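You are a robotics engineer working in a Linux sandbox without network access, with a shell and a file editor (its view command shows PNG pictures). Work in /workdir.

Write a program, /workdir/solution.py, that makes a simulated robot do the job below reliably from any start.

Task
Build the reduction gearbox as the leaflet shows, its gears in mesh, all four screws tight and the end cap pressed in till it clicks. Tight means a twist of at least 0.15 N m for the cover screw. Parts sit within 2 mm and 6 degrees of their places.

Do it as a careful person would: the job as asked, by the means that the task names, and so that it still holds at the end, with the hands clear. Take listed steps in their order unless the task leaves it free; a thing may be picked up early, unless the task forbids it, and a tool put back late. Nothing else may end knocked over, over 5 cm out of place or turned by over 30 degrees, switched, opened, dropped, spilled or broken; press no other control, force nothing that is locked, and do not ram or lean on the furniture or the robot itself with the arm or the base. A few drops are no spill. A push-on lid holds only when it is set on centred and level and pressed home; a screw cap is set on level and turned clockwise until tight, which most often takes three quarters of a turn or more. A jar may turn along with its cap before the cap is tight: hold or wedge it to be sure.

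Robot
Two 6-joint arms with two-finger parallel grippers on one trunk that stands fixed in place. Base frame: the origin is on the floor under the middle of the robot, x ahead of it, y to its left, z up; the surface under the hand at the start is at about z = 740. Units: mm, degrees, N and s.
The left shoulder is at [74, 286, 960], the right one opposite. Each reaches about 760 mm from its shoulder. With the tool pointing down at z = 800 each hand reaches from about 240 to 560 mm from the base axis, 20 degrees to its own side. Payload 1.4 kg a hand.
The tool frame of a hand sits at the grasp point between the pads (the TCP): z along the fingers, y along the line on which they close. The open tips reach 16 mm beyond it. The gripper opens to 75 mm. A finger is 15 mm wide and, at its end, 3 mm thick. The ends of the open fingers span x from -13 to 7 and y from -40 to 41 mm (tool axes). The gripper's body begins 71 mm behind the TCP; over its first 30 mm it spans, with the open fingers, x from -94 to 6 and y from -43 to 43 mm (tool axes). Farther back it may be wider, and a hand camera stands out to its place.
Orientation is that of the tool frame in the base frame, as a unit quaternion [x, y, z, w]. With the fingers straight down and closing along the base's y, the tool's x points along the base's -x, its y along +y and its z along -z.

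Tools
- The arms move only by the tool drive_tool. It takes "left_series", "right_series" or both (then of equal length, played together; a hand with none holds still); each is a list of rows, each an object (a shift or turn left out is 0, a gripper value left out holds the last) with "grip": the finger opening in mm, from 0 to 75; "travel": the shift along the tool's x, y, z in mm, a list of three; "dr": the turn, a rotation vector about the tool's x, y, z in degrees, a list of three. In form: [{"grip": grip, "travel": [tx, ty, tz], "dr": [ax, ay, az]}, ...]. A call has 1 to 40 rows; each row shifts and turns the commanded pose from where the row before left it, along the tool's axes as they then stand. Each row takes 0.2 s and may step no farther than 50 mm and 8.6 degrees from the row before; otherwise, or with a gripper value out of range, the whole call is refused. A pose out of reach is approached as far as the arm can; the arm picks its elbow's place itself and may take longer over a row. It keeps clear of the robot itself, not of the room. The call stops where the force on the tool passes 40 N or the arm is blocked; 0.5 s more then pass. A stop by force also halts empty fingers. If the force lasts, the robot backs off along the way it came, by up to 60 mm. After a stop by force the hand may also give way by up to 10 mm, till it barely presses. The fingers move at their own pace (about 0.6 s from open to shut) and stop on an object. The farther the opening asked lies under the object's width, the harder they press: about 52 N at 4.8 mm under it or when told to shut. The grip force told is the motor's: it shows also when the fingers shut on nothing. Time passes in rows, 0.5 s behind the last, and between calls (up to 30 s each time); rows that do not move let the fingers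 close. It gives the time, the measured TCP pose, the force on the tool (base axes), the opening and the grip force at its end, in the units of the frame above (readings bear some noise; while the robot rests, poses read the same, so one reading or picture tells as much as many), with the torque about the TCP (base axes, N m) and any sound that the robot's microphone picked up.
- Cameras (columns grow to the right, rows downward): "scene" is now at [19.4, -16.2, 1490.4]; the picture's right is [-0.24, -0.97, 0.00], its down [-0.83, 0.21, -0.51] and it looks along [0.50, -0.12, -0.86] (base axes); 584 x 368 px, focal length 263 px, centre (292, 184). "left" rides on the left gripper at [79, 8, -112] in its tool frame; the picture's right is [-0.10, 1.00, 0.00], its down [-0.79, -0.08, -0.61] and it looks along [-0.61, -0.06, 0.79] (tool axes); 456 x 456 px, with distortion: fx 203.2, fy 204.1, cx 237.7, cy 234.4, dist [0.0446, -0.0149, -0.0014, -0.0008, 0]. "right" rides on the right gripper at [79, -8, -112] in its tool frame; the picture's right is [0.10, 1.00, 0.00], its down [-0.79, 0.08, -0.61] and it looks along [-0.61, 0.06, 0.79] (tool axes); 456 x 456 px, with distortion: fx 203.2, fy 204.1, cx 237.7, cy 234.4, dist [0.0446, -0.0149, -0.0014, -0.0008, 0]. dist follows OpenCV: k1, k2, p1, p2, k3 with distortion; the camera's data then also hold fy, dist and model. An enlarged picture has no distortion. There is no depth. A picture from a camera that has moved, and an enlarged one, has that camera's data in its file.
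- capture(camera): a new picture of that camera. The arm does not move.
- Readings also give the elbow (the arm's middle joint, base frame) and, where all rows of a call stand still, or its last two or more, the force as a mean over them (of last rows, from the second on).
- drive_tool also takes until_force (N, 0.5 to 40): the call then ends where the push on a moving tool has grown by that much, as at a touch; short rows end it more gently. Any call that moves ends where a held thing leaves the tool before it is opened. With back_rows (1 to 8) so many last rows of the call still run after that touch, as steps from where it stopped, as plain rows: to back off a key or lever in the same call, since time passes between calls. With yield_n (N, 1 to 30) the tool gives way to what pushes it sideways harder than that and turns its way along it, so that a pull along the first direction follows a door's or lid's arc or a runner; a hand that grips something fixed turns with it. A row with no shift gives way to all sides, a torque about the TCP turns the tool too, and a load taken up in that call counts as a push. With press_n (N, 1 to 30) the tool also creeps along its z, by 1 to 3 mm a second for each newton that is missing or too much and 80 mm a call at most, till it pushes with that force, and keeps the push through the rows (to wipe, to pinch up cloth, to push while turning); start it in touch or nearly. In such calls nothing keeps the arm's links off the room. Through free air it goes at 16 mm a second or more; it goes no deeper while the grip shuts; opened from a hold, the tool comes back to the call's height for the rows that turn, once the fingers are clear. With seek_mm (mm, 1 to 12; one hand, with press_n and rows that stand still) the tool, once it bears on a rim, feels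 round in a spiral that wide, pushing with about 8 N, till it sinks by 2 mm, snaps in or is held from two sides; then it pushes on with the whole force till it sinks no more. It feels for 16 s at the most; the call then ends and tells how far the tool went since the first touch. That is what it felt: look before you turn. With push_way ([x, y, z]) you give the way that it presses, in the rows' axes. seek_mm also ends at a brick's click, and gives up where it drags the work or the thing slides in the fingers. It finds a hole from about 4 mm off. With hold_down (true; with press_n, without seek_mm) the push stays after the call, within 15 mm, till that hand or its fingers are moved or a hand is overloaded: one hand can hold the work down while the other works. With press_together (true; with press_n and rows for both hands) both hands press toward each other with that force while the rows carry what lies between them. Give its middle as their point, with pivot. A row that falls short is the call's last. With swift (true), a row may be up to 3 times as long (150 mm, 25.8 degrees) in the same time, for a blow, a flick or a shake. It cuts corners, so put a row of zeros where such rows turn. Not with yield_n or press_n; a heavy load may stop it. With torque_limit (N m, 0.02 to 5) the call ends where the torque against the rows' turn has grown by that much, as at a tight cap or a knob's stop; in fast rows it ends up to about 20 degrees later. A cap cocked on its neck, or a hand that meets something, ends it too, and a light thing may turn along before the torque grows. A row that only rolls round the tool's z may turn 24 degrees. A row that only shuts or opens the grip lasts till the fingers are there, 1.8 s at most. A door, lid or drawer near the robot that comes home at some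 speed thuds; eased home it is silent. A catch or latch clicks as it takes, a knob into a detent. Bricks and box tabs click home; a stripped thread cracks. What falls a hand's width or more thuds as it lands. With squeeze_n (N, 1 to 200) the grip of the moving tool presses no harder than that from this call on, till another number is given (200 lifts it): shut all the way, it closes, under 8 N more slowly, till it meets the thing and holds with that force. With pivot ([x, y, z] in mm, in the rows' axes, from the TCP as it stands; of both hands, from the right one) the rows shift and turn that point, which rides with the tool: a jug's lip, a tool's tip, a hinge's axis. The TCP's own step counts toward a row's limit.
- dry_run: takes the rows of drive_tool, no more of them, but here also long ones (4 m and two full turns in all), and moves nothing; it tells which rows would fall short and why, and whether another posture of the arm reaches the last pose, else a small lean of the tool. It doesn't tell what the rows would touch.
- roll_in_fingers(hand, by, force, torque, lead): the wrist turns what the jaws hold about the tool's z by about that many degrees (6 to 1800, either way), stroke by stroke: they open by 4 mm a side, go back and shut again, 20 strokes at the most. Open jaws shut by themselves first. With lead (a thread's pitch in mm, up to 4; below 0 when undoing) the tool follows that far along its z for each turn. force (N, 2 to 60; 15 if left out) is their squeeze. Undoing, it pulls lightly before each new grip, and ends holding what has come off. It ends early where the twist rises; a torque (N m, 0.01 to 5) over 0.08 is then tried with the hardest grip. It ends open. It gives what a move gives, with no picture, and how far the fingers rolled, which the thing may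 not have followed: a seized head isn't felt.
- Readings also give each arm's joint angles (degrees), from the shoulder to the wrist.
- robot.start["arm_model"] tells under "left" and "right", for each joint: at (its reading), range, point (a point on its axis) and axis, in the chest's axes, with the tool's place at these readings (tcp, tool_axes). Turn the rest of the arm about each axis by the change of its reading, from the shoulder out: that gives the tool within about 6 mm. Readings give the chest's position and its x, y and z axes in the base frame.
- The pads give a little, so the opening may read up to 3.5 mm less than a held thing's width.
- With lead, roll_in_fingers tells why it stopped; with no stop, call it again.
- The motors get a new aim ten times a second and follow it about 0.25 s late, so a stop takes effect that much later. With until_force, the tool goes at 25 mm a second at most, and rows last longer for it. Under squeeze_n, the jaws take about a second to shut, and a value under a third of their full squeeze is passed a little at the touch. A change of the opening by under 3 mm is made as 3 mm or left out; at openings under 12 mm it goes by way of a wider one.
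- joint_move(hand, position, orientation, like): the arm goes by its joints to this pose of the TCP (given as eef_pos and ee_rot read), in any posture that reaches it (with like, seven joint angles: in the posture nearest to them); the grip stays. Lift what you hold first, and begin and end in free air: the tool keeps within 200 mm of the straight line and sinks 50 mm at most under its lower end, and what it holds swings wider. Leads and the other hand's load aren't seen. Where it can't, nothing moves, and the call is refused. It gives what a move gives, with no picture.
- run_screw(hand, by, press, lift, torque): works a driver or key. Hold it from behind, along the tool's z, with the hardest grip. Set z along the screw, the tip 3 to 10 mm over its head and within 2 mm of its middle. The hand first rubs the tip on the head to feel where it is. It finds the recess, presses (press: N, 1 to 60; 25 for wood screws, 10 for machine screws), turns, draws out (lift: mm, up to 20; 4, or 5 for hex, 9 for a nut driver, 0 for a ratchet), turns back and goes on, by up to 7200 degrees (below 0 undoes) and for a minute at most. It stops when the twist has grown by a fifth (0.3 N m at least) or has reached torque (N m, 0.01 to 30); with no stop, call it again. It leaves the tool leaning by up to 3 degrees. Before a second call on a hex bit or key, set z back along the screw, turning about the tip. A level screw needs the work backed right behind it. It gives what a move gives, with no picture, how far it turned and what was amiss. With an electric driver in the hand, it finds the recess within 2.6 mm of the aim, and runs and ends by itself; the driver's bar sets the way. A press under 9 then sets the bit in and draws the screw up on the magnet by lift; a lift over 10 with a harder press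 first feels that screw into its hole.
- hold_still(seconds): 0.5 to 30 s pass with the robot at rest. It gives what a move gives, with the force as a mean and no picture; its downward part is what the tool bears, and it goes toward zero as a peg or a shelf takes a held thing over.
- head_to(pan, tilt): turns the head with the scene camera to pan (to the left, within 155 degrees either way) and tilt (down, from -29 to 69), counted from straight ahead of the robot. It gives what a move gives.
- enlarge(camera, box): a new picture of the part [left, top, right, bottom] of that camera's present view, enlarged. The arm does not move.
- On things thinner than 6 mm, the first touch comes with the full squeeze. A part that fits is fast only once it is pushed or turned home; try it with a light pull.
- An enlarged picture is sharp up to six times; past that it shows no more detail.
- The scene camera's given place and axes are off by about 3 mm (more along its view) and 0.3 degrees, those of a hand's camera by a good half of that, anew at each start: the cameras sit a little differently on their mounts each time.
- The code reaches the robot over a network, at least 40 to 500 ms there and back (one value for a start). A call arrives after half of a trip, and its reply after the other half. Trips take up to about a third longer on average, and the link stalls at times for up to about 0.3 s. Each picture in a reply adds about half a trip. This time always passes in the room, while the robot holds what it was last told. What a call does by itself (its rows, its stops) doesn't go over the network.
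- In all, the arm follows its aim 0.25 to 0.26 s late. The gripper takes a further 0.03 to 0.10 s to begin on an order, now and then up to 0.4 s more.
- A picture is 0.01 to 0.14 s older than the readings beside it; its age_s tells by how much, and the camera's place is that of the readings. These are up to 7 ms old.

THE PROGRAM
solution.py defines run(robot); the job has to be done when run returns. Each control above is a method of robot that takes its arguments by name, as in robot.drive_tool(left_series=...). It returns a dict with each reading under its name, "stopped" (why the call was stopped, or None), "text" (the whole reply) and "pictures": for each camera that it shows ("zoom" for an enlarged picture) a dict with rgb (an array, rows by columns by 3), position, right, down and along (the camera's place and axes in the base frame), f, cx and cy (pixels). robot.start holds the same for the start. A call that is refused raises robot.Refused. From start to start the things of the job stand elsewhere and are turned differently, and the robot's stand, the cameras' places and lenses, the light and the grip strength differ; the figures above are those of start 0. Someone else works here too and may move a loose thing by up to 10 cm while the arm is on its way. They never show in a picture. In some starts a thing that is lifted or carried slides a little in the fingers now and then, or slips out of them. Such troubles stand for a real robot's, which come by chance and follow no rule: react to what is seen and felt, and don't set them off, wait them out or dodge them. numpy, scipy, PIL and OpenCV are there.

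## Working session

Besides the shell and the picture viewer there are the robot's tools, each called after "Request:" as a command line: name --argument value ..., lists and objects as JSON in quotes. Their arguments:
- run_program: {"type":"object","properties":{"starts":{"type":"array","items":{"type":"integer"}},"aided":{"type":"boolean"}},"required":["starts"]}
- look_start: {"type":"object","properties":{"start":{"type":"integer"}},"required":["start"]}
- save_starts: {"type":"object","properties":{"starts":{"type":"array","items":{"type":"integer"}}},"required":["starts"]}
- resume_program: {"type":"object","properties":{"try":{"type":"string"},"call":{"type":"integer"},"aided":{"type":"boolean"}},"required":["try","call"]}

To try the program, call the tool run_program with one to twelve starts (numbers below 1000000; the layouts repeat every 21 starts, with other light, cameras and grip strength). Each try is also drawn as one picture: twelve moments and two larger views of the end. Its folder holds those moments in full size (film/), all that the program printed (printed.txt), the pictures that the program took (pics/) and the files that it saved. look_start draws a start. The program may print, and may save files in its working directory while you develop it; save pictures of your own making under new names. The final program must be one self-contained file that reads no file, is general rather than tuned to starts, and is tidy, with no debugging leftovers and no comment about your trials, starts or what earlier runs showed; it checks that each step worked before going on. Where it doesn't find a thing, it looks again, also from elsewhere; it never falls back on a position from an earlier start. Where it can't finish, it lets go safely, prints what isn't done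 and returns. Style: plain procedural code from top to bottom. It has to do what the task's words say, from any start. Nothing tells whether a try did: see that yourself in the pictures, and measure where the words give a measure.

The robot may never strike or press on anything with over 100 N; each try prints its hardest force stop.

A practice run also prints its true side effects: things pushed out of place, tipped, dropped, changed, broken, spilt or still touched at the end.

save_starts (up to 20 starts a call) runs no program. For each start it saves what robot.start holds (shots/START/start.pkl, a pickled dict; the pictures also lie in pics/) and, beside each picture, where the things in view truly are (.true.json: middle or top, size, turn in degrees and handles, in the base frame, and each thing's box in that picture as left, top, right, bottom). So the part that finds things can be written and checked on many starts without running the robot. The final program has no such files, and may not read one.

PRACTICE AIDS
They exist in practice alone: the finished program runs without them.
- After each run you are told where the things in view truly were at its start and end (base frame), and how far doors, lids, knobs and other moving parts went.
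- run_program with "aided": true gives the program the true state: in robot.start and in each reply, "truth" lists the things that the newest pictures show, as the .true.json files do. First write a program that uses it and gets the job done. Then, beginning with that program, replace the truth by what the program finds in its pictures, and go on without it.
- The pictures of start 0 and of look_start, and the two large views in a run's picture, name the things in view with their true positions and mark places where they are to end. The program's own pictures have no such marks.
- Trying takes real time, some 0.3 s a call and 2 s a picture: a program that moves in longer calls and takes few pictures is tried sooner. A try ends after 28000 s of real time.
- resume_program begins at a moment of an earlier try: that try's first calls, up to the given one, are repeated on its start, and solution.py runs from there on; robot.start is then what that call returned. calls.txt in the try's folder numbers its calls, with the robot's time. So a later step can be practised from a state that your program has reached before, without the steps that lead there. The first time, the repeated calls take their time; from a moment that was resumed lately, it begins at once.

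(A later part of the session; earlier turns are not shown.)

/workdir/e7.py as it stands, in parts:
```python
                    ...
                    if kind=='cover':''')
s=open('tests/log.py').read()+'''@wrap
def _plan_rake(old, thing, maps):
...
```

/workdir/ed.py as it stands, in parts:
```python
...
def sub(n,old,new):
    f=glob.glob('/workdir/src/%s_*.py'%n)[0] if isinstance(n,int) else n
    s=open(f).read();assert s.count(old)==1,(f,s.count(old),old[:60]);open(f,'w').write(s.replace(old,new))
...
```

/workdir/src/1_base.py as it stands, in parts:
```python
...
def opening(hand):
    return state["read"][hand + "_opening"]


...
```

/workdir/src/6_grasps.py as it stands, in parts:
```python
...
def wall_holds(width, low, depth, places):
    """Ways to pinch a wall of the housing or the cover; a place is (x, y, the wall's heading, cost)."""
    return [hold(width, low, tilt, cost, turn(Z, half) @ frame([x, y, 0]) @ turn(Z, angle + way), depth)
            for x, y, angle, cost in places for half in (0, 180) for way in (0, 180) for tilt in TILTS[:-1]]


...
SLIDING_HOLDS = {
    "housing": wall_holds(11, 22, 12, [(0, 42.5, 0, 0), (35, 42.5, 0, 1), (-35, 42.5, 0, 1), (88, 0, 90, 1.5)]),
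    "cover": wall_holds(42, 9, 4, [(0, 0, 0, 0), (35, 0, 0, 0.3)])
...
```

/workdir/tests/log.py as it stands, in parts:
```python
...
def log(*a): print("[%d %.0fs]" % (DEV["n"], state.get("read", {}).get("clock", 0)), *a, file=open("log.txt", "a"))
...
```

View /workdir/v/a.png

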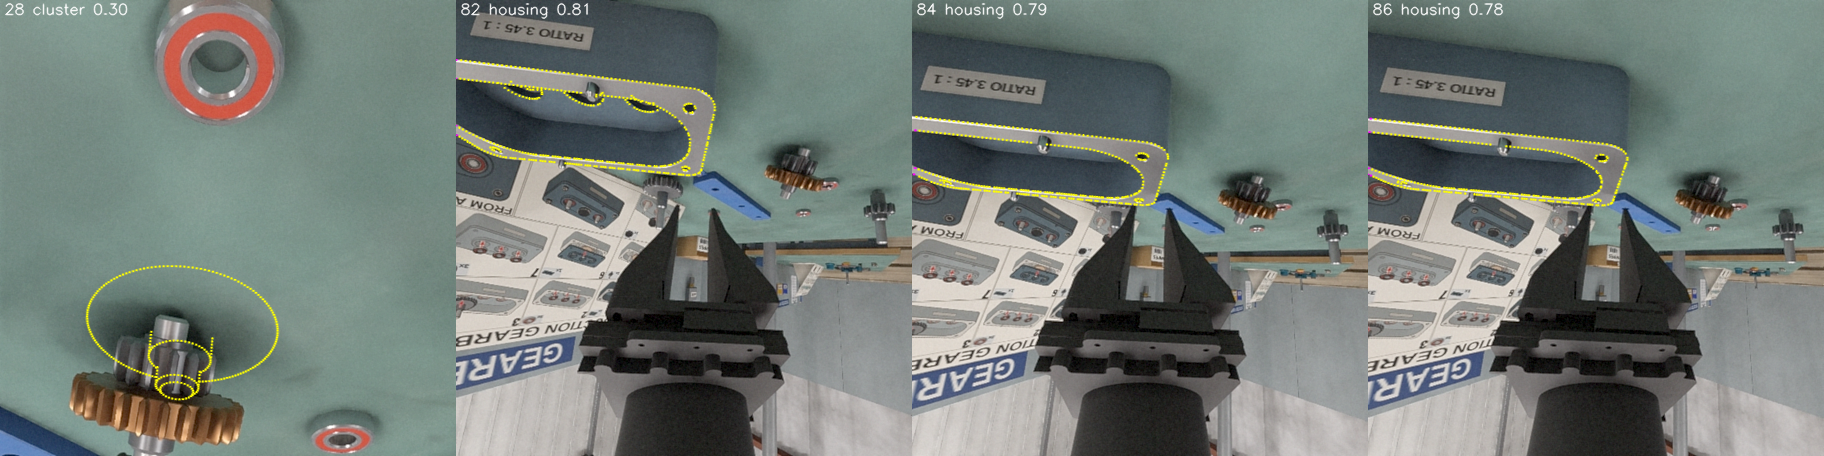

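```bash
cd /workdir && for r in 99 84 96; do echo "#### $r"; grep -v "offsets\|strain" runs/032_start$r/log.txt | sed -n '/STEP 1/,$p' | cut -c1-190 ; done | grep -v "SURVEY" | head -230
```

```text
#### 99
[81 219s] ==== STEP 1 pinion
[81 219s]  plan pinion [740. 246. 740.] lean 0 left cost 6.09 stage [ 530. -220.  740.] lean 0 w 11.6 gap 6 tilts 57 57 1.5s
[81 219s]  PICK pinion left
[84 251s]    look l pinion q 0.82 [ 2.   3.3 -2.5  0.2  0.9 -0. ]
[86 253s]    look l pinion q 0.69 [-0.  -0.3 -0.2  0.1  0.6 -0. ]
[88 256s]   picked 10.8 57.2 [-0.6  0.   1.8 -0.3 -0.1  0.2]
[88 256s]  SET DOWN [ 530. -220.  740.] lean 0
[90 261s]    look l pinion q 0.55 [ 2.4 -0.1  0.  -0.  -4.1  0. ]
[94 267s]  plan pinion [ 530. -220.  740.] lean 0 right cost 0.14 final w 11.6 gap 6 tilts 10 10 0.6s
[94 267s]  PICK pinion right
[98 284s]    look r pinion q 0.80 [ 0.2  0.5 -2.8  0.1 -0.2 -0. ]
[100 286s]    look r pinion q 0.84 [-0.1 -0.8  0.8  0.1  0.  -0. ]
[102 288s]    look r pinion q 0.83 [ 0.4  0.7  0.5  0.2 -0.1 -0. ]
[104 292s]   picked 10.6 57.6 [ 0.1  0.  -0.4  0.2 -0.1 -0.1]
[106 294s]    look r pinion q 0.75 [ 0.1 -0.2  0.3 -0.2 -0.   0. ]
[106 294s]  SET DOWN [ 530. -220.  740.] lean 0
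[108 298s]    look r pinion q 0.78 [-0.  -0.   0.1  0.1 -0.  -0. ]
[112 305s] RESULT None
[112 305s] ==== STEP 2 screw
[112 305s]  plan screw [ 464. -368.  744.] lean 79 left cost inf final w 13 gap 6 tilts -78 0 0.5s
[112 305s]  SNATCH [ 464. -368.  743.] cost inf
[112 305s]  RAKE plan [ 464. -368.  743.] cost 8.81 right [35.  0.  0.] tilt 15
[112 305s]  RAKE screw
[114 312s]    look r screw q 0.88 [  5.7 -20.7  20.1 -91.3  -1.2  18.9]
[116 314s]    look r screw q 0.77 [ 0.4  0.4 -0.  -0.4  0.2 -0. ]
[118 316s]    look r screw q 0.75 [ 0.1  0.2  0.2  0.5 -0.5 -1.7]
[121 323s]    look r screw q 0.79 [-1.2  5.8 -6.4 -2.1  0.4 -0. ]
[121 323s]  RAKED [ 15.5 -15.5   0. ]
[121 323s]  plan screw [ 489. -398.  743.] lean 78 right cost 10.93 stage [ 424. -467.  743.] lean 78 w 13 gap 3 tilts -14 -15 1.5s
[121 323s]  SNATCH [ 489. -398.  743.] cost 7.30 right 24.000000000000004 [ 12.   5.  16. 107. 107. -35.] [ 431. -577.]
[121 323s]  RAKE plan [ 489. -398.  743.] cost 8.81 right [19.  5.  0.] tilt 15
[121 323s]  PICK screw right
[123 333s]    look r screw q 0.67 [ 1.4  0.1 -2.7  0.2 -0.8  0. ]
[125 335s]    look r screw q 0.77 [ 0.   0.4  0.2 -1.1 -0.5  1.8]
[127 338s]   picked 22.8 57.9 [-1.2 -0.  -0.  -0.1 -0.5  0.3]
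[127 338s]  SET DOWN [ 431. -577.  743.] lean 78
[132 347s]  plan screw [ 431. -577.  743.] lean 78 right cost 2.83 final w 13 gap 6 tilts 15 -63 1.6s
[132 347s]  PICK screw right
[134 353s]    look r screw q 0.90 [ 0.6  0.6 -1.4 -1.5 -0.3 -0. ]
[136 356s]    look r screw q 0.82 [-0.5  0.3 -1.7  0.3  0.1  0. ]
[138 358s]    look r screw q 0.83 [-0.1  0.1 -0.7 -0.3  0.1  0. ]
[140 359s]    look r screw q 0.80 [-0.3 -0.6 -0.  -0.2 -0.  -0. ]
[142 363s]   picked 11.5 57.5 [-0.1 -0.  -0.9 -0.3 -0.1  0.1]
[145 373s]    look r screw q 0.81 [-0.   0.2  2.2  0.6 -1.3  0. ]
[145 373s]  SET DOWN [ 420. -209.  743.] lean 78
[147 380s]    look r screw q 0.80 [ 0.3  0.  -0.4 -0.1  0.1  0. ]
[151 386s] RESULT None
[151 386s] ==== STEP 3 screw
[151 386s]  plan screw [ 731. -235.  743.] lean 79 left cost inf final w 13 gap 6 tilts -79 0 0.8s
[151 386s]  SNATCH [ 732. -235.  743.] cost inf
[151 386s]  RAKE plan [ 732. -235.  743.] cost 9.67 right [-60.   0.   0.] tilt 42
[151 386s]  RAKE screw
[153 395s]    look r screw q 0.68 [-1.6 -8.1  9.7  1.3 -0.2  0. ]
[155 398s]    look r screw q 0.49 [ 1.  -7.4  1.1 -4.8 -1.4  0. ]
[157 399s]    look r screw q 0.45 [-1.1 -3.7  1.2 -0.8 -0.7 -0. ]
[160 409s]    look r screw q 0.85 [ 8.   8.9 17.4  3.2  2.4  0. ]
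[160 409s]  RAKED [ 0.  0. -0.]
[160 409s]  plan screw [ 732. -235.  743.] lean 78 left cost inf final w 13 gap 6 tilts -78 0 0.5s
[160 409s]  SNATCH [ 732. -235.  743.] cost inf
[160 409s]  RAKE plan [ 732. -235.  743.] cost 9.67 right [-60.   0.   0.] tilt 42
[160 409s]  RAKE screw
[162 415s]    look r screw q 0.68 [ 1.8 -4.4  3.6 -0.9 -1.4  0. ]
[164 418s]    look r screw q 0.62 [-2.8 -2.1  2.3 -0.3 -0.6 -0. ]
[166 420s]    look r screw q 0.62 [-0.6  2.3 -2.7  1.1  2.1  0. ]
[169 430s]    look r screw q 0.66 [ -2.8 -13.3 -25.5   1.2   1.    0. ]
[169 430s]  RAKED [-47.5 -23.    0. ]
[169 430s]  plan screw [ 684. -258.  744.] lean 79 right cost 7.23 stage [ 424. -467.  744.] lean 79 w 13 gap 6 tilts 42 42 2.5s
[169 430s]  SNATCH [ 684. -258.  743.] cost 6.81 right 13.0 [  4.   0.  15.   0. 132.   0.] [430. 235.]
[169 430s]  RAKE plan [ 684. -258.  743.] cost 8.87 right [-39.  10.   0.] tilt 42
[169 430s]  PICK screw right
[171 442s]    look r screw q 0.82 [-0.1  2.3 -1.1  0.3 -1.7  0. ]
[173 445s]    look r screw q 0.73 [ 0.2  2.9 -0.2 -0.7  0.6  0. ]
[175 447s]    look r screw q 0.79 [-0.8 -0.7  0.3  0.1  1.2  0. ]
[177 449s]    look r screw q 0.75 [ 0.1 -0.6 -0.2  0.4 -0.2  0. ]
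[180 453s]   picked 11.5 57.3 [ 0.4 -0.   1.4  0.1  0.   0. ]
[180 453s]  SET DOWN [430. 235. 743.] lean 78
[185 464s]  plan screw [430. 235. 743.] lean 78 left cost 2.07 final w 13 gap 6 tilts -36 42 0.7s
[185 464s]  PICK screw left
[189 480s]    look l screw q 0.82 [ 4.   4.2  3.  -0.4 -0.6  1.7]
[191 483s]    look l screw q 0.80 [ 0.3 -0.1  0.1 -0.2 -0.2 -0. ]
[193 485s]    look l screw q 0.78 [ 0.2  0.3  0.3  0.  -0.  -0. ]
[195 488s]   picked 11.5 58.0 [ 0.2  0.  -1.2  0.2  0.1 -0.1]
[197 493s]    look l screw q 0.78 [-0.6 -0.2 -0.4 -0.1 -0.4  0. ]
[197 493s]  SET DOWN [436. 233. 743.] lean 78
[199 500s]    look l screw q 0.76 [ 0.1 -0.  -0.1 -0.1  0.   0. ]
[203 507s] RESULT None
[203 507s] ==== STEP 4 bearing
[203 507s]  plan bearing [702. 126. 740.] lean 0 left cost 3.04 final w 28 gap 6 tilts 42 42 0.2s
[203 507s]  PICK bearing left
[205 513s]    look l bearing q 1.00 [ 2.6  2.1 -1.9  0.3 -0.1  0. ]
[207 515s]    look l bearing q 0.96 [-0.4 -0.5 -0.8  0.2  0.2  0. ]
[209 518s]   picked 26.6 58.3 [-0.4 -0.   2.1  0.1 -0.4 -0.1]
[211 522s]    look l bearing q 0.93 [-0.1 -0.1  0.6  0.  -0.1  0. ]
[211 522s]  SET DOWN [436. 355. 740.] lean 0
[213 528s]    look l bearing q 0.95 [ 0.3 -0.1 -0.1 -0.2  0.1 -0. ]
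[217 535s] RESULT None
[218 539s] END built 0 troubles 0
#### 84
[89 224s] ==== STEP 1 screw
[89 224s]  plan screw [ 395. -418.  744.] lean 78 right cost 7.68 final w 13 gap 3 tilts -36 42 0.5s
[89 224s]  SNATCH [ 395. -418.  743.] cost 10.20 right 15 [  21.   -1.   16. -166.   54.   22.] [ 487. -213.]
[89 224s]  RAKE plan [ 395. -418.  743.] cost 8.11 right [-22.  12.   0.] tilt 15
[89 224s]  PICK screw right
[91 249s]    look r screw q 0.82 [ 5.9 -2.5  2.  -1.1 -1.3 -0. ]
[93 251s]    look r screw q 0.80 [-0.5 -0.3 -0.2  0.  -0.3  0. ]
[95 254s]   picked 11.6 51.9 [ 0.8 -0.  -0.6  0.   0.3 -0.1]
[97 261s]    look r screw q 0.78 [-0.2  0.4 -0.3  1.  -0.1  0. ]
[97 261s]  SET DOWN [ 395. -418.  743.] lean 78
[99 268s]    look r screw q 0.68 [ 0.4 -0.1 -0.2 -0.3 -0.1  0. ]
[103 274s] RESULT None
[103 274s] ==== STEP 2 screw
[103 274s]  plan screw [ 595. -559.  743.] lean 78 left cost inf final w 13 gap 6 tilts -77 0 0.4s
[103 274s]  SNATCH [ 595. -559.  743.] cost 7.04 right 25 [  9.   4.  16.  66. 130. -22.] [ 471. -229.]
[103 274s]  RAKE plan [ 595. -559.  743.] cost inf
[103 274s]  PICK screw right
[105 283s]    look r screw q 0.75 [ 0.1 -1.9 -1.9  0.9  1.   0. ]
[107 285s]    look r screw q 0.75 [-0.5  0.3  0.2  0.2  0.6  0. ]
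[109 287s]    look r screw q 0.71 [ 0.7  0.4 -0.5  0.1  0.3 -0. ]
[111 290s]   picked 5.9 52.6 [-3.   0.  -2.4  0.3 -0.2 -0.1]
[111 290s]  SET DOWN [ 471. -229.  743.] lean 78
[116 299s]  plan screw [ 471. -229.  743.] lean 78 right cost 5.02 stage [ 477. -207.  743.] lean 78 w 13 gap 6 tilts 0 0 1.6s
[116 299s]  PICK screw right
[118 304s]    look r screw q 0.71 [  4.5  12.3  11.6  51.1  -1.2 -12.4]
[118 304s]   REPLAN
[118 304s]  plan screw [ 467. -212.  743.] lean 76 right cost 4.85 stage [ 477. -207.  743.] lean 76 w 13 gap 6 tilts 2 2 1.5s
[118 304s]  PICK screw right
[120 310s]    look r screw q 0.79 [ 2.3 -2.1 -0.3 -0.5  2.2  1.7]
[122 312s]    look r screw q 0.65 [-0.6  0.6  0.   0.1  0.3 -0. ]
[124 315s]   picked 11.7 51.8 [-0.2  0.  -0.3  0.  -0.3  0. ]
[124 315s]  SET DOWN [ 477. -207.  743.] lean 76
[126 319s]    look r screw q 0.67 [-0.4 -0.5 -0.2 -1.4  0.4 -0. ]
[130 324s]  plan screw [ 477. -207.  743.] lean 76 right cost 2.31 final w 13 gap 6 tilts 34 -42 0.5s
[130 324s]  PICK screw right
[132 332s]    look r screw q 0.99 [ 3.   1.5 -0.3  1.3  1.   0. ]
[134 334s]    look r screw q 0.94 [-0.2  0.3 -0.1  0.2  0.6 -0. ]
[136 336s]   picked 11.7 51.8 [-0.2 -0.   0.4  0.  -0.2  0.1]
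[138 341s]    look r screw q 1.00 [ 0. -0.  0.  0. -0.  0.]
[138 341s]  SET DOWN [ 487. -213.  743.] lean 76
[140 348s]    look r screw q 1.00 [-0.  0.  0. -0. -0.  0.]
[144 353s] RESULT None
[145 358s] END built 0 troubles 0
#### 96
[85 200s] ==== STEP 1 screw
[85 200s]  plan screw [ 328. -369.  743.] lean 78 left cost inf final w 13 gap 6 tilts -78 0 0.9s
[85 200s]  SNATCH [ 328. -369.  743.] cost inf
[85 200s]  RAKE plan [ 328. -369.  743.] cost 8.11 right [-20.   0.   0.] tilt 15
[85 200s]  RAKE screw
[87 223s]    look r screw q 0.57 [  7.9   2.   19.9 162.3  -1.9 -34.6]
[89 225s]    look r screw q 0.54 [ 2.1  1.4  0.   5.8 -0.8 -1.7]
[91 227s]    look r screw q 0.52 [-1.  -0.7  0.1 -6.   0.8  1.7]
[94 233s]    look r screw q 0.97 [ -2.4   0.7  -2.5  40.2  -1.6 -10.6]
[94 233s]  RAKED [-15.3   4.5   0. ]
[94 233s]  plan screw [ 327. -347.  743.] lean 77 right cost 1.87 final w 13 gap 6 tilts 42 -35 0.5s
[94 233s]  PICK screw right
[96 238s]    look r screw q 0.89 [ 2.8 -1.  -0.  -1.1  0.4  0. ]
[98 241s]    look r screw q 0.69 [ 0.5 -0.1  6.9 -0.4 -0.8 -0. ]
[100 242s]    look r screw q 0.65 [ 0.1  0.   0.3  0.1 -0.5  0. ]
[102 244s]    look r screw q 0.68 [ 0.5 -0.6 -1.7  0.6 -2.6 -0. ]
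[105 248s]   picked 10.4 51.2 [-1.3 -0.  -0.3 -0.2  0.1 -0. ]
[107 253s]    look r screw q 0.63 [-1.1  0.3  0.   0.   0.   0. ]
[107 253s]  SET DOWN [416. 162. 743.] lean 77
[109 258s]    look r screw q 0.91 [-0.1  0.1  1.8 -0.   0.  -0. ]
[113 264s] RESULT None
[113 264s] ==== STEP 2 screw
[113 264s]  plan screw [ 371. -407.  744.] lean 79 left cost inf final w 13 gap 6 tilts -78 0 0.7s
[113 264s]  SNATCH [ 371. -407.  743.] cost inf
[113 264s]  RAKE plan [ 371. -407.  743.] cost 8.81 right [30.  0.  0.] tilt 15
[113 264s]  RAKE screw
[115 274s]    look r screw q 0.92 [ 2.7 -2.2  3.3 -0.7 -0.5  1.7]
[117 277s]    look r screw q 0.85 [ 0.7  0.3  0.1  1.2 -0.5  0. ]
[119 278s]    look r screw q 0.84 [-1.1 -0.7  0.1 -0.9  0.4  1.8]
[122 284s]    look r screw q 0.84 [-1.4 -4.6 -6.3  2.9 -0.3  0. ]
[122 284s]  RAKED [0. 0. 0.]
[122 284s]  plan screw [ 372. -407.  743.] lean 77 left cost inf final w 13 gap 6 tilts -77 0 0.8s
[122 284s]  SNATCH [ 372. -407.  743.] cost inf
[122 284s]  RAKE plan [ 372. -407.  743.] cost 8.81 right [30.  0.  0.] tilt 15
[122 284s]  RAKE screw
[124 291s]    look r screw q 0.81 [ 3.2  4.4  4.2 -0.3 -0.4  0. ]
[126 294s]    look r screw q 0.74 [-0.5  1.  -1.4 -0.1 -0.2  1.7]
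[128 295s]    look r screw q 0.75 [-0.2 -0.1 -0.1 -0.5  0.1  1.7]
[131 301s]    look r screw q 0.89 [-1.9 -3.9 -5.6  6.3 -0.6  0. ]
[131 301s]  RAKED [14.   2.5  0. ]
[131 301s]  plan screw [ 387. -404.  743.] lean 77 right cost 6.87 stage [ 450. -294.  743.] lean 77 w 13 gap 6 tilts -16 -16 1.5s
[131 301s]  PICK screw right
[133 308s]    look r screw q 0.87 [ 0.8 -1.1 -1.2 -0.4 -0.1 -0. ]
[135 310s]    look r screw q 0.77 [-0.2  0.3 -0.1  0.  -0.4  0. ]
[137 311s]    look r screw q 0.79 [ 0.3 -1.3  1.1 -0.3 -0.  -0. ]
[139 313s]    look r screw q 0.75 [-0.2  0.3  0.2  0.5 -0.  -0. ]
[141 315s]   picked 11.8 51.2 [ 2.1 -0.   0.3  0.4  0.2 -0.1]
[141 315s]  SET DOWN [ 450. -294.  743.] lean 77
[143 319s]    look r screw q 0.68 [-0.1  0.1 -0.1 -0.1  0.3 -0. ]
[147 324s]  plan screw [ 450. -294.  743.] lean 77 right cost 1.72 final w 13 gap 6 tilts 42 -35 0.6s
[147 324s]  PICK screw right
[149 328s]    look r screw q 0.92 [ 2.5  2.  -1.3 -1.   1.  -0. ]
[151 330s]    look r screw q 0.97 [-0.3  0.4  0.2  0.6  1.7  1.5]
[153 333s]   picked 11.8 51.5 [-0.2  0.   0.4 -0.3  0.  -0.3]
[155 339s]    look r screw q 0.87 [-0.4  0.1  0.  -0.  -0.   0. ]
[155 339s]  SET DOWN [ 452. -300.  743.] lean 77
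[157 346s]    look r screw q 0.65 [-0.1  0.2  1.9 -0.   0.   0. ]
[161 351s] RESULT None
[161 351s] ==== STEP 3 screw
[161 351s]  plan screw [ 665. -445.  743.] lean 79 left cost inf final w 13 gap 6 tilts -79 0 0.8s
[161 351s]  SNATCH [ 665. -445.  743.] cost 6.91 right 24.0 [  12.   -7.   15. -102.  102.   40.] [409. 245.]
[161 351s]  RAKE plan [ 665. -445.  743.] cost 8.87 right [-14.  14.   0.] tilt 42
[161 351s]  PICK screw right
[163 358s]    look r screw q 0.56 [ 1.1  7.3  4.  21.3  1.  -4.8]
[163 358s]   REPLAN
[163 358s]  plan screw [ 667. -448.  744.] lean 79 right cost 1.97 final w 13 gap 6 tilts 44 -35 0.8s
[163 358s]  PICK screw right
[165 365s]    look r screw q 0.87 [  0.4   2.3   1.6 -20.   -1.4   4.9]
[165 365s]   REPLAN
[165 365s]  plan screw [ 665. -445.  743.] lean 78 right cost 3.65 final w 13 gap 3 tilts 40 -35 0.7s
[165 365s]  PICK screw right
[167 370s]    look r screw q 0.97 [-0.1  5.5  4.6 -0.2 -0.1 -0. ]
[169 372s]    look r screw q 0.96 [ 0.6 -0.4  0.2 -0.2  0.4 -0. ]
[171 373s]    look r screw q 0.95 [-0.8  0.3  0.1  0.2  0.1  0. ]
[173 375s]    look r screw q 0.97 [ 0.3 -0.2 -0.2 -0.  -0.2  0. ]
[175 378s]   picked 11.5 50.6 [-0.1 -0.  -0.2 -0.1 -0.2 -0.1]
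[177 384s]    look r screw q 1.00 [ 0.1  0.  -0.  -0.  -0.  -0. ]
[177 384s]  SET DOWN [373. 106. 743.] lean 78
[179 390s]    look r screw q 0.85 [ 0.2 -0.2 -1.8 -0.  -0.  -0. ]
[183 395s] RESULT None
[184 402s] END built 0 troubles 0
```

```bash
cd /workdir && cat ed.py build.py && python - <<'E'
from ed import *
sub(6,'''wall_holds(11, 22, 12, [(0, 42.5, 0, 0), (35, 42.5, 0, 1), (-35, 42.5, 0, 1), (88, 0, 90, 1.5)]),''','''wall_holds(11, 22, 12, [(0, 42.5, 0, 0), (35, 42.5, 0, 1), (-35, 42.5, 0, 1)])
    + wall_holds(14, 22, 12, [(87, 0, 90, 1.5)]),''')
s=open('tests/log.py').read()
s+='''@wrap
def _let_go(old, hand, *a):
    log("  let go", opening(hand)); old(hand, *a)
'''
open('tests/log.py','w').write(s)
E
python build.py tests/log.py && python -c "import solution"
```

```text
"sub(file, old, new): exact single replacement in src/"
import glob
def sub(n,old,new):
    f=glob.glob('/workdir/src/%s_*.py'%n)[0] if isinstance(n,int) else n
    s=open(f).read();assert s.count(old)==1,(f,s.count(old),old[:60]);open(f,'w').write(s.replace(old,new))
def between(n,a,b,new):
    f=glob.glob('/workdir/src/%s_*.py'%n)[0] if isinstance(n,int) else n
    s=open(f).read();assert s.count(a)==1,(f,s.count(a),a);i=s.index(a);j=s.index(b,i+1) if b else len(s);open(f,'w').write(s[:i]+new+s[j:])
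"python build.py [extra files]: joins src/*.py (and practice-only files) into solution.py"
import glob,sys
parts=sorted(glob.glob('/workdir/src/[0-9]*.py'))+sys.argv[1:]
open('/workdir/solution.py','w').write(''.join(open(f).read() for f in parts))
```

Request:
run_program --starts '[100,101,103,106,107,108,109,110]'

```text
start 100: the program ran to its end; ended at 1418 s after 842 calls; force stops 0; side effects: none; picture: runs/033_start100/film.png
truly, at the start (base frame, mm): gearbox housing middle [592.0, 43.0, 769.0], turned -124.0 degrees; sealed bearing middle [382.0, -93.0, 744.0], turned 38.0 degrees; sealed bearing middle [499.0, 416.0, 744.0], turned 91.0 degrees; sealed bearing middle [412.0, 9.0, 744.0], turned -67.0 degrees; sealed bearing middle [420.0, 323.0, 744.0], turned -87.0 degrees; sealed bearing middle [368.0, 168.0, 744.0], turned 179.0 degrees; sealed bearing middle [526.0, 356.0, 744.0], turned 170.0 degrees; output shaft middle [654.0, -144.0, 780.0], turned -164.0 degrees; cluster gear shaft middle [374.0, 94.0, 768.0], turned -59.0 degrees; gearbox cover middle [729.0, -290.0, 749.0], turned 0.0 degrees; end cap middle [510.0, -124.0, 746.0], turned -86.0 degrees; cover screw middle [569.0, -207.0, 745.0], turned -17.0 degrees; cover screw middle [461.0, -208.0, 745.0], turned 173.0 degrees; cover screw middle [403.0, -396.0, 745.0], turned 146.0 degrees; red hex key middle [490.0, -340.0, 796.0], turned -90.0 degrees
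truly, at the end (base frame, mm): gearbox housing middle [488.0, 6.0, 769.0], turned -97.0 degrees; sealed bearing middle [483.0, -38.0, 751.0], turned 47.0 degrees; sealed bearing middle [488.0, 6.0, 800.0], turned 42.0 degrees; sealed bearing middle [494.0, 51.0, 800.0], turned -44.0 degrees; sealed bearing middle [494.0, 51.0, 751.0], turned -121.0 degrees; sealed bearing middle [488.0, 6.0, 751.0], turned 159.0 degrees; sealed bearing middle [483.0, -38.0, 800.0], turned 122.0 degrees; output shaft middle [494.0, 51.0, 788.0], turned -134.0 degrees; cluster gear shaft middle [488.0, 6.0, 776.0], turned -59.0 degrees; input pinion shaft middle [483.0, -38.0, 788.0], turned 92.0 degrees; gearbox cover middle [488.0, 6.0, 799.0], turned 83.0 degrees; end cap middle [488.0, 6.0, 810.0], turned -136.0 degrees; cover screw middle [463.0, 90.0, 794.0], turned 105.0 degrees; cover screw middle [514.0, -77.0, 794.0], turned 134.0 degrees

start 101: the program ran to its end; ended at 386 s after 127 calls; force stops 0; side effects: none; picture: runs/033_start101/film.png
truly, at the start (base frame, mm): gearbox housing middle [524.0, -184.0, 769.0], turned -92.0 degrees; sealed bearing middle [356.0, 99.0, 744.0], turned -62.0 degrees; sealed bearing middle [420.0, -117.0, 744.0], turned 22.0 degrees; sealed bearing middle [409.0, 26.0, 744.0], turned 116.0 degrees; sealed bearing middle [383.0, 159.0, 744.0], turned -158.0 degrees; sealed bearing middle [341.0, -77.0, 744.0], turned -25.0 degrees; output shaft middle [532.0, -3.0, 779.0], turned 68.0 degrees; cluster gear shaft middle [670.0, -62.0, 768.0], turned 3.0 degrees; input pinion shaft middle [426.0, 244.0, 780.0], turned -47.0 degrees; gearbox cover middle [649.0, -220.0, 749.0], turned 96.0 degrees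; end cap middle [345.0, -310.0, 746.0], turned -175.0 degrees; cover screw middle [355.0, -181.0, 745.0], turned -70.0 degrees; cover screw middle [430.0, -262.0, 745.0], turned 82.0 degrees; cover screw middle [580.0, -421.0, 745.0], turned 170.0 degrees; cover screw middle [375.0, -550.0, 745.0], turned -50.0 degrees; red hex key middle [490.0, -490.0, 796.0], turned -90.0 degrees
truly, at the end (base frame, mm): gearbox housing middle [524.0, -184.0, 769.0], turned -92.0 degrees; sealed bearing middle [356.0, 99.0, 744.0], turned -62.0 degrees; sealed bearing middle [420.0, -117.0, 744.0], turned 22.0 degrees; sealed bearing middle [479.0, 163.0, 744.0], turned 116.0 degrees; sealed bearing middle [383.0, 159.0, 744.0], turned -158.0 degrees; sealed bearing middle [709.0, 149.0, 744.0], turned 16.0 degrees; sealed bearing middle [341.0, -77.0, 744.0], turned -25.0 degrees; output shaft middle [485.0, -369.0, 780.0], turned -14.0 degrees; cluster gear shaft middle [670.0, -62.0, 768.0], turned 3.0 degrees; input pinion shaft middle [426.0, 244.0, 780.0], turned -47.0 degrees; gearbox cover middle [649.0, -220.0, 749.0], turned 96.0 degrees; end cap middle [345.0, -310.0, 746.0], turned -175.0 degrees; cover screw middle [355.0, -181.0, 745.0], turned -70.0 degrees; cover screw middle [430.0, -262.0, 745.0], turned 82.0 degrees; cover screw middle [580.0, -421.0, 745.0], turned 170.0 degrees; cover screw middle [375.0, -550.0, 745.0], turned -50.0 degrees
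Stopped because the bearing can't be grasped where it lies. Not done: housing, floor bearing, floor bearing, floor bearing, output shaft, cluster gear, input pinion, cover, cover bearing, cover bearing, cover bearing, screw, screw, screw, screw, end cap.

start 103: the program ran to its end; ended at 1408 s after 875 calls; force stops 0; side effects: none; picture: runs/033_start103/film.png
truly, at the start (base frame, mm): gearbox housing middle [537.0, -139.0, 769.0], turned 94.0 degrees; sealed bearing middle [473.0, 314.0, 744.0], turned -135.0 degrees; sealed bearing middle [608.0, 17.0, 744.0], turned -164.0 degrees; sealed bearing middle [389.0, -22.0, 744.0], turned -91.0 degrees; sealed bearing middle [528.0, 198.0, 744.0], turned 171.0 degrees; sealed bearing middle [366.0, 164.0, 744.0], turned -166.0 degrees; sealed bearing middle [674.0, 372.0, 744.0], turned 16.0 degrees; output shaft middle [736.0, 236.0, 780.0], turned 82.0 degrees; cluster gear shaft middle [425.0, 86.0, 768.0], turned 151.0 degrees; input pinion shaft middle [409.0, 298.0, 780.0], turned 29.0 degrees; gearbox cover middle [635.0, -365.0, 749.0], turned -101.0 degrees; end cap middle [364.0, -131.0, 746.0], turned 46.0 degrees; cover screw middle [425.0, -162.0, 745.0], turned 117.0 degrees; cover screw middle [336.0, -296.0, 745.0], turned 164.0 degrees; cover screw middle [367.0, -482.0, 745.0], turned -123.0 degrees; red hex key middle [490.0, -390.0, 796.0], turned -90.0 degrees
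truly, at the end (base frame, mm): gearbox housing middle [479.0, -54.0, 769.0], turned 94.0 degrees; sealed bearing middle [479.0, -54.0, 800.0], turned -179.0 degrees; sealed bearing middle [480.0, -54.0, 751.0], turned -131.0 degrees; sealed bearing middle [482.0, -98.0, 751.0], turned -60.0 degrees; sealed bearing middle [482.0, -98.0, 800.0], turned 147.0 degrees; sealed bearing middle [477.0, -8.0, 751.0], turned 178.0 degrees; sealed bearing middle [476.0, -8.0, 800.0], turned -31.0 degrees; output shaft middle [482.0, -98.0, 788.0], turned 26.0 degrees; cluster gear shaft middle [480.0, -54.0, 776.0], turned 137.0 degrees; input pinion shaft middle [477.0, -8.0, 788.0], turned -13.0 degrees; gearbox cover middle [479.0, -53.0, 799.0], turned 93.0 degrees; end cap middle [479.0, -53.0, 810.0], turned 33.0 degrees; red hex key middle [490.0, -390.0, 796.0], turned -90.0 degrees

start 106: the program ran to its end; ended at 921 s after 589 calls; force stops 0; side effects: none; picture: runs/033_start106/film.png
truly, at the start (base frame, mm): gearbox housing middle [508.0, 82.0, 769.0], turned -174.0 degrees; sealed bearing middle [603.0, 249.0, 744.0], turned 80.0 degrees; sealed bearing middle [422.0, 367.0, 744.0], turned -84.0 degrees; sealed bearing middle [516.0, 473.0, 744.0], turned 164.0 degrees; sealed bearing middle [386.0, 456.0, 744.0], turned -108.0 degrees; sealed bearing middle [358.0, 30.0, 744.0], turned 119.0 degrees; sealed bearing middle [717.0, 406.0, 744.0], turned 84.0 degrees; output shaft middle [509.0, 219.0, 780.0], turned -52.0 degrees; cluster gear shaft middle [393.0, 277.0, 768.0], turned -42.0 degrees; input pinion shaft middle [545.0, 445.0, 783.0], turned -141.0 degrees; gearbox cover middle [571.0, -267.0, 749.0], turned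 102.0 degrees; end cap middle [539.0, -51.0, 746.0], turned 22.0 degrees; cover screw middle [318.0, -56.0, 745.0], turned 84.0 degrees; cover screw middle [350.0, -178.0, 756.0], turned -90.0 degrees; cover screw middle [350.0, -222.0, 756.0], turned -90.0 degrees; cover screw middle [292.0, -214.0, 745.0], turned -104.0 degrees
truly, at the end (base frame, mm): gearbox housing middle [418.0, 100.0, 769.0], turned 157.0 degrees; sealed bearing middle [418.0, 100.0, 751.0], turned -18.0 degrees; sealed bearing middle [459.0, 82.0, 751.0], turned -121.0 degrees; sealed bearing middle [377.0, 118.0, 800.0], turned -166.0 degrees; sealed bearing middle [377.0, 118.0, 751.0], turned 178.0 degrees; output shaft middle [377.0, 118.0, 788.0], turned -56.0 degrees; cluster gear shaft middle [418.0, 100.0, 776.0], turned -64.0 degrees; gearbox cover middle [418.0, 100.0, 799.0], turned 157.0 degrees; end cap middle [539.0, -51.0, 746.0], turned 22.0 degrees; cover screw middle [331.0, 99.0, 794.0], turned 145.0 degrees; cover screw middle [359.0, 164.0, 794.0], turned -78.0 degrees
ample(view["free"], at[:, None])[:, 0] > 0.5)
                     ~~~~~~^^^^^^^^^^^^^^^^^^^^^^^^^^^
  File "solution.py", line 365, in sample
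    flat = at.reshape(len(at), -1, 2).astype("f4")
           ~~~~~~~~~~^^^^^^^^^^^^^^^^
ValueError: cannot reshape array of size 0 into shape (0,newaxis,2)

start 107: the program ran to its end; ended at 508 s after 223 calls; force stops 0; side effects: none; picture: runs/033_start107/film.png
truly, at the start (base frame, mm): gearbox housing middle [499.0, 4.0, 769.0], turned -90.0 degrees; sealed bearing middle [356.0, -37.0, 744.0], turned -177.0 degrees; sealed bearing middle [471.0, 348.0, 744.0], turned 59.0 degrees; sealed bearing middle [603.0, 122.0, 744.0], turned -168.0 degrees; sealed bearing middle [413.0, 320.0, 744.0], turned 167.0 degrees; sealed bearing middle [456.0, 142.0, 744.0], turned -127.0 degrees; sealed bearing middle [388.0, 78.0, 744.0], turned 67.0 degrees; output shaft middle [394.0, 400.0, 780.0], turned 21.0 degrees; cluster gear shaft middle [612.0, -16.0, 768.0], turned -22.0 degrees; input pinion shaft middle [427.0, 246.0, 780.0], turned 84.0 degrees; gearbox cover middle [719.0, -311.0, 749.0], turned -176.0 degrees; end cap middle [470.0, -126.0, 746.0], turned -100.0 degrees; cover screw middle [556.0, -136.0, 745.0], turned -12.0 degrees; cover screw middle [400.0, -228.0, 756.0], turned -90.0 degrees; cover screw middle [400.0, -272.0, 756.0], turned -90.0 degrees; cover screw middle [330.0, -384.0, 745.0], turned -168.0 degrees
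truly, at the end (base frame, mm): gearbox housing middle [499.0, 4.0, 769.0], turned -90.0 degrees; sealed bearing middle [500.0, 49.0, 751.0], turned -160.0 degrees; sealed bearing middle [471.0, 348.0, 744.0], turned 59.0 degrees; sealed bearing middle [603.0, 122.0, 744.0], turned -168.0 degrees; sealed bearing middle [412.0, 326.0, 744.0], turned 165.0 degrees; sealed bearing middle [499.0, 4.0, 751.0], turned -142.0 degrees; sealed bearing middle [499.0, -41.0, 751.0], turned 52.0 degrees; output shaft middle [500.0, 50.0, 788.0], turned -22.0 degrees; cluster gear shaft middle [499.0, 4.0, 776.0], turned -14.0 degrees; input pinion shaft middle [411.0, 312.0, 758.0], turned 13.0 degrees; gearbox cover middle [719.0, -311.0, 749.0], turned -176.0 degrees; end cap middle [470.0, -126.0, 746.0], turned -100.0 degrees; cover screw middle [556.0, -136.0, 745.0], turned -12.0 degrees; cover screw middle [400.0, -228.0, 756.0], turned -90.0 degrees; cover screw middle [400.0, -272.0, 756.0], turned -90.0 degrees; cover screw middle [330.0, -384.0, 745.0], turned -168.0 degrees
Stopped because the pinion isn't where it was. Not done: input pinion, cover, cover bearing, cover bearing, cover bearing, screw, screw, screw, screw, end cap.

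start 108: the program ran to its end; ended at 1295 s after 799 calls; force stops 0; side effects: none; picture: runs/033_start108/film.png
truly, at the start (base frame, mm): gearbox housing middle [465.0, -74.0, 769.0], turned -94.0 degrees; sealed bearing middle [370.0, -38.0, 744.0], turned -49.0 degrees; sealed bearing middle [420.0, 315.0, 744.0], turned 73.0 degrees; sealed bearing middle [645.0, 58.0, 744.0], turned -135.0 degrees; sealed bearing middle [623.0, 133.0, 744.0], turned -173.0 degrees; sealed bearing middle [601.0, -25.0, 744.0], turned 70.0 degrees; sealed bearing middle [423.0, 124.0, 744.0], turned -90.0 degrees; output shaft middle [334.0, 142.0, 780.0], turned -138.0 degrees; cluster gear shaft middle [457.0, 236.0, 768.0], turned 45.0 degrees; input pinion shaft middle [365.0, 312.0, 780.0], turned 8.0 degrees; gearbox cover middle [580.0, -307.0, 749.0], turned 110.0 degrees; end cap middle [339.0, -229.0, 746.0], turned -67.0 degrees; cover screw middle [361.0, -111.0, 745.0], turned -76.0 degrees; cover screw middle [304.0, -156.0, 745.0], turned 133.0 degrees; cover screw middle [467.0, -344.0, 745.0], turned -147.0 degrees; cover screw middle [382.0, -514.0, 745.0], turned -2.0 degrees
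truly, at the end (base frame, mm): gearbox housing middle [465.0, -74.0, 769.0], turned -94.0 degrees; sealed bearing middle [461.0, -118.0, 751.0], turned 19.0 degrees; sealed bearing middle [468.0, -29.0, 800.0], turned 37.0 degrees; sealed bearing middle [461.0, -118.0, 800.0], turned 176.0 degrees; sealed bearing middle [464.0, -74.0, 800.0], turned 153.0 degrees; sealed bearing middle [464.0, -74.0, 751.0], turned 50.0 degrees; sealed bearing middle [468.0, -29.0, 751.0], turned -84.0 degrees; output shaft middle [468.0, -29.0, 788.0], turned -135.0 degrees; cluster gear shaft middle [464.0, -74.0, 776.0], turned 29.0 degrees; input pinion shaft middle [461.0, -118.0, 788.0], turned -39.0 degrees; gearbox cover middle [464.0, -73.0, 799.0], turned -94.0 degrees; end cap middle [464.0, -73.0, 810.0], turned -100.0 degrees; cover screw middle [494.0, -156.0, 794.0], turned -127.0 degrees; cover screw middle [424.0, -151.0, 794.0], turned 113.0 degrees; cover screw middle [505.0, 4.0, 794.0], turned 101.0 degrees; red hex key middle [440.0, -440.0, 796.0], turned -90.0 degrees

start 109: the program ran to its end; ended at 1056 s after 577 calls; force stops 0; side effects: none; picture: runs/033_start109/film.png
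truly, at the start (base frame, mm): gearbox housing middle [503.0, -191.0, 769.0], turned 61.0 degrees; sealed bearing middle [422.0, -50.0, 744.0], turned -154.0 degrees; sealed bearing middle [445.0, 302.0, 744.0], turned -17.0 degrees; sealed bearing middle [477.0, -2.0, 744.0], turned -77.0 degrees; sealed bearing middle [284.0, -109.0, 744.0], turned 106.0 degrees; sealed bearing middle [363.0, -17.0, 744.0], turned -48.0 degrees; sealed bearing middle [287.0, 157.0, 744.0], turned 0.0 degrees; output shaft middle [504.0, 208.0, 780.0], turned 140.0 degrees; cluster gear shaft middle [381.0, 205.0, 768.0], turned 63.0 degrees; input pinion shaft middle [400.0, 124.0, 780.0], turned 121.0 degrees; gearbox cover middle [571.0, -392.0, 749.0], turned -3.0 degrees; end cap middle [539.0, -1.0, 746.0], turned -127.0 degrees; cover screw middle [387.0, -106.0, 745.0], turned 0.0 degrees; cover screw middle [347.0, -187.0, 745.0], turned 73.0 degrees; cover screw middle [323.0, -379.0, 745.0], turned -79.0 degrees; cover screw middle [444.0, -380.0, 745.0], turned -71.0 degrees
truly, at the end (base frame, mm): gearbox housing middle [413.0, -150.0, 769.0], turned 15.0 degrees; sealed bearing middle [369.0, -161.0, 751.0], turned 158.0 degrees; sealed bearing middle [412.0, -149.0, 808.0], turned -63.0 degrees; sealed bearing middle [369.0, -161.0, 800.0], turned -75.0 degrees; sealed bearing middle [412.0, -149.0, 751.0], turned 17.0 degrees; sealed bearing middle [456.0, -138.0, 751.0], turned -81.0 degrees; sealed bearing middle [412.0, -149.0, 800.0], turned -46.0 degrees; output shaft middle [369.0, -161.0, 788.0], turned 96.0 degrees; cluster gear shaft middle [412.0, -149.0, 776.0], turned 21.0 degrees; input pinion shaft middle [456.0, -138.0, 788.0], turned 76.0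 degrees; gearbox cover middle [412.0, -149.0, 799.0], turned 15.0 degrees; end cap middle [539.0, -1.0, 746.0], turned -127.0 degrees; cover screw middle [427.0, -550.0, 745.0], turned -83.0 degrees; cover screw middle [341.0, -541.0, 745.0], turned 22.0 degrees; cover screw middle [323.0, -379.0, 745.0], turned -79.0 degrees; cover screw middle [444.0, -380.0, 745.0], turned -71.0 degrees
Stopped because the bearing isn't home. Not done: cover bearing, cover bearing, screw, screw, screw, screw, end cap.

start 110: the program ran to its end; ended at 1185 s after 623 calls; force stops 0; side effects: none; picture: runs/033_start110/film.png
truly, at the start (base frame, mm): gearbox housing middle [682.0, -65.0, 769.0], turned -43.0 degrees; sealed bearing middle [499.0, 51.0, 744.0], turned -63.0 degrees; sealed bearing middle [412.0, 68.0, 744.0], turned 170.0 degrees; sealed bearing middle [563.0, 217.0, 744.0], turned -121.0 degrees; sealed bearing middle [619.0, 341.0, 744.0], turned 72.0 degrees; sealed bearing middle [783.0, 262.0, 744.0], turned -81.0 degrees; sealed bearing middle [445.0, 220.0, 744.0], turned -6.0 degrees; output shaft middle [763.0, 90.0, 780.0], turned 96.0 degrees; cluster gear shaft middle [517.0, 75.0, 768.0], turned -122.0 degrees; input pinion shaft middle [508.0, 284.0, 780.0], turned -166.0 degrees; gearbox cover middle [688.0, -358.0, 749.0], turned -80.0 degrees; end cap middle [532.0, -14.0, 746.0], turned -160.0 degrees; cover screw middle [550.0, -165.0, 745.0], turned -17.0 degrees; cover screw middle [534.0, -281.0, 746.0], turned 27.0 degrees; cover screw middle [473.0, -315.0, 746.0], turned 44.0 degrees; cover screw middle [474.0, -365.0, 745.0], turned -112.0 degrees
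truly, at the end (base frame, mm): gearbox housing middle [492.0, -13.0, 769.0], turned -87.0 degrees; sealed bearing middle [489.0, 31.0, 751.0], turned -63.0 degrees; sealed bearing middle [492.0, -13.0, 803.0], turned 161.0 degrees; sealed bearing middle [492.0, -14.0, 751.0], turned -120.0 degrees; sealed bearing middle [783.0, 262.0, 744.0], turned -81.0 degrees; sealed bearing middle [494.0, -59.0, 751.0], turned -33.0 degrees; output shaft middle [489.0, 31.0, 788.0], turned 79.0 degrees; cluster gear shaft middle [492.0, -14.0, 776.0], turned -134.0 degrees; gearbox cover middle [492.0, -13.0, 799.0], turned 93.0 degrees; end cap middle [452.0, -186.0, 746.0], turned -176.0 degrees; cover screw middle [550.0, -165.0, 745.0], turned -17.0 degrees; cover screw middle [534.0, -281.0, 746.0], turned 27.0 degrees
Stopped because the bearing isn't where it was. Not done: cover bearing, cover bearing, screw, screw, screw, screw, end cap.
```

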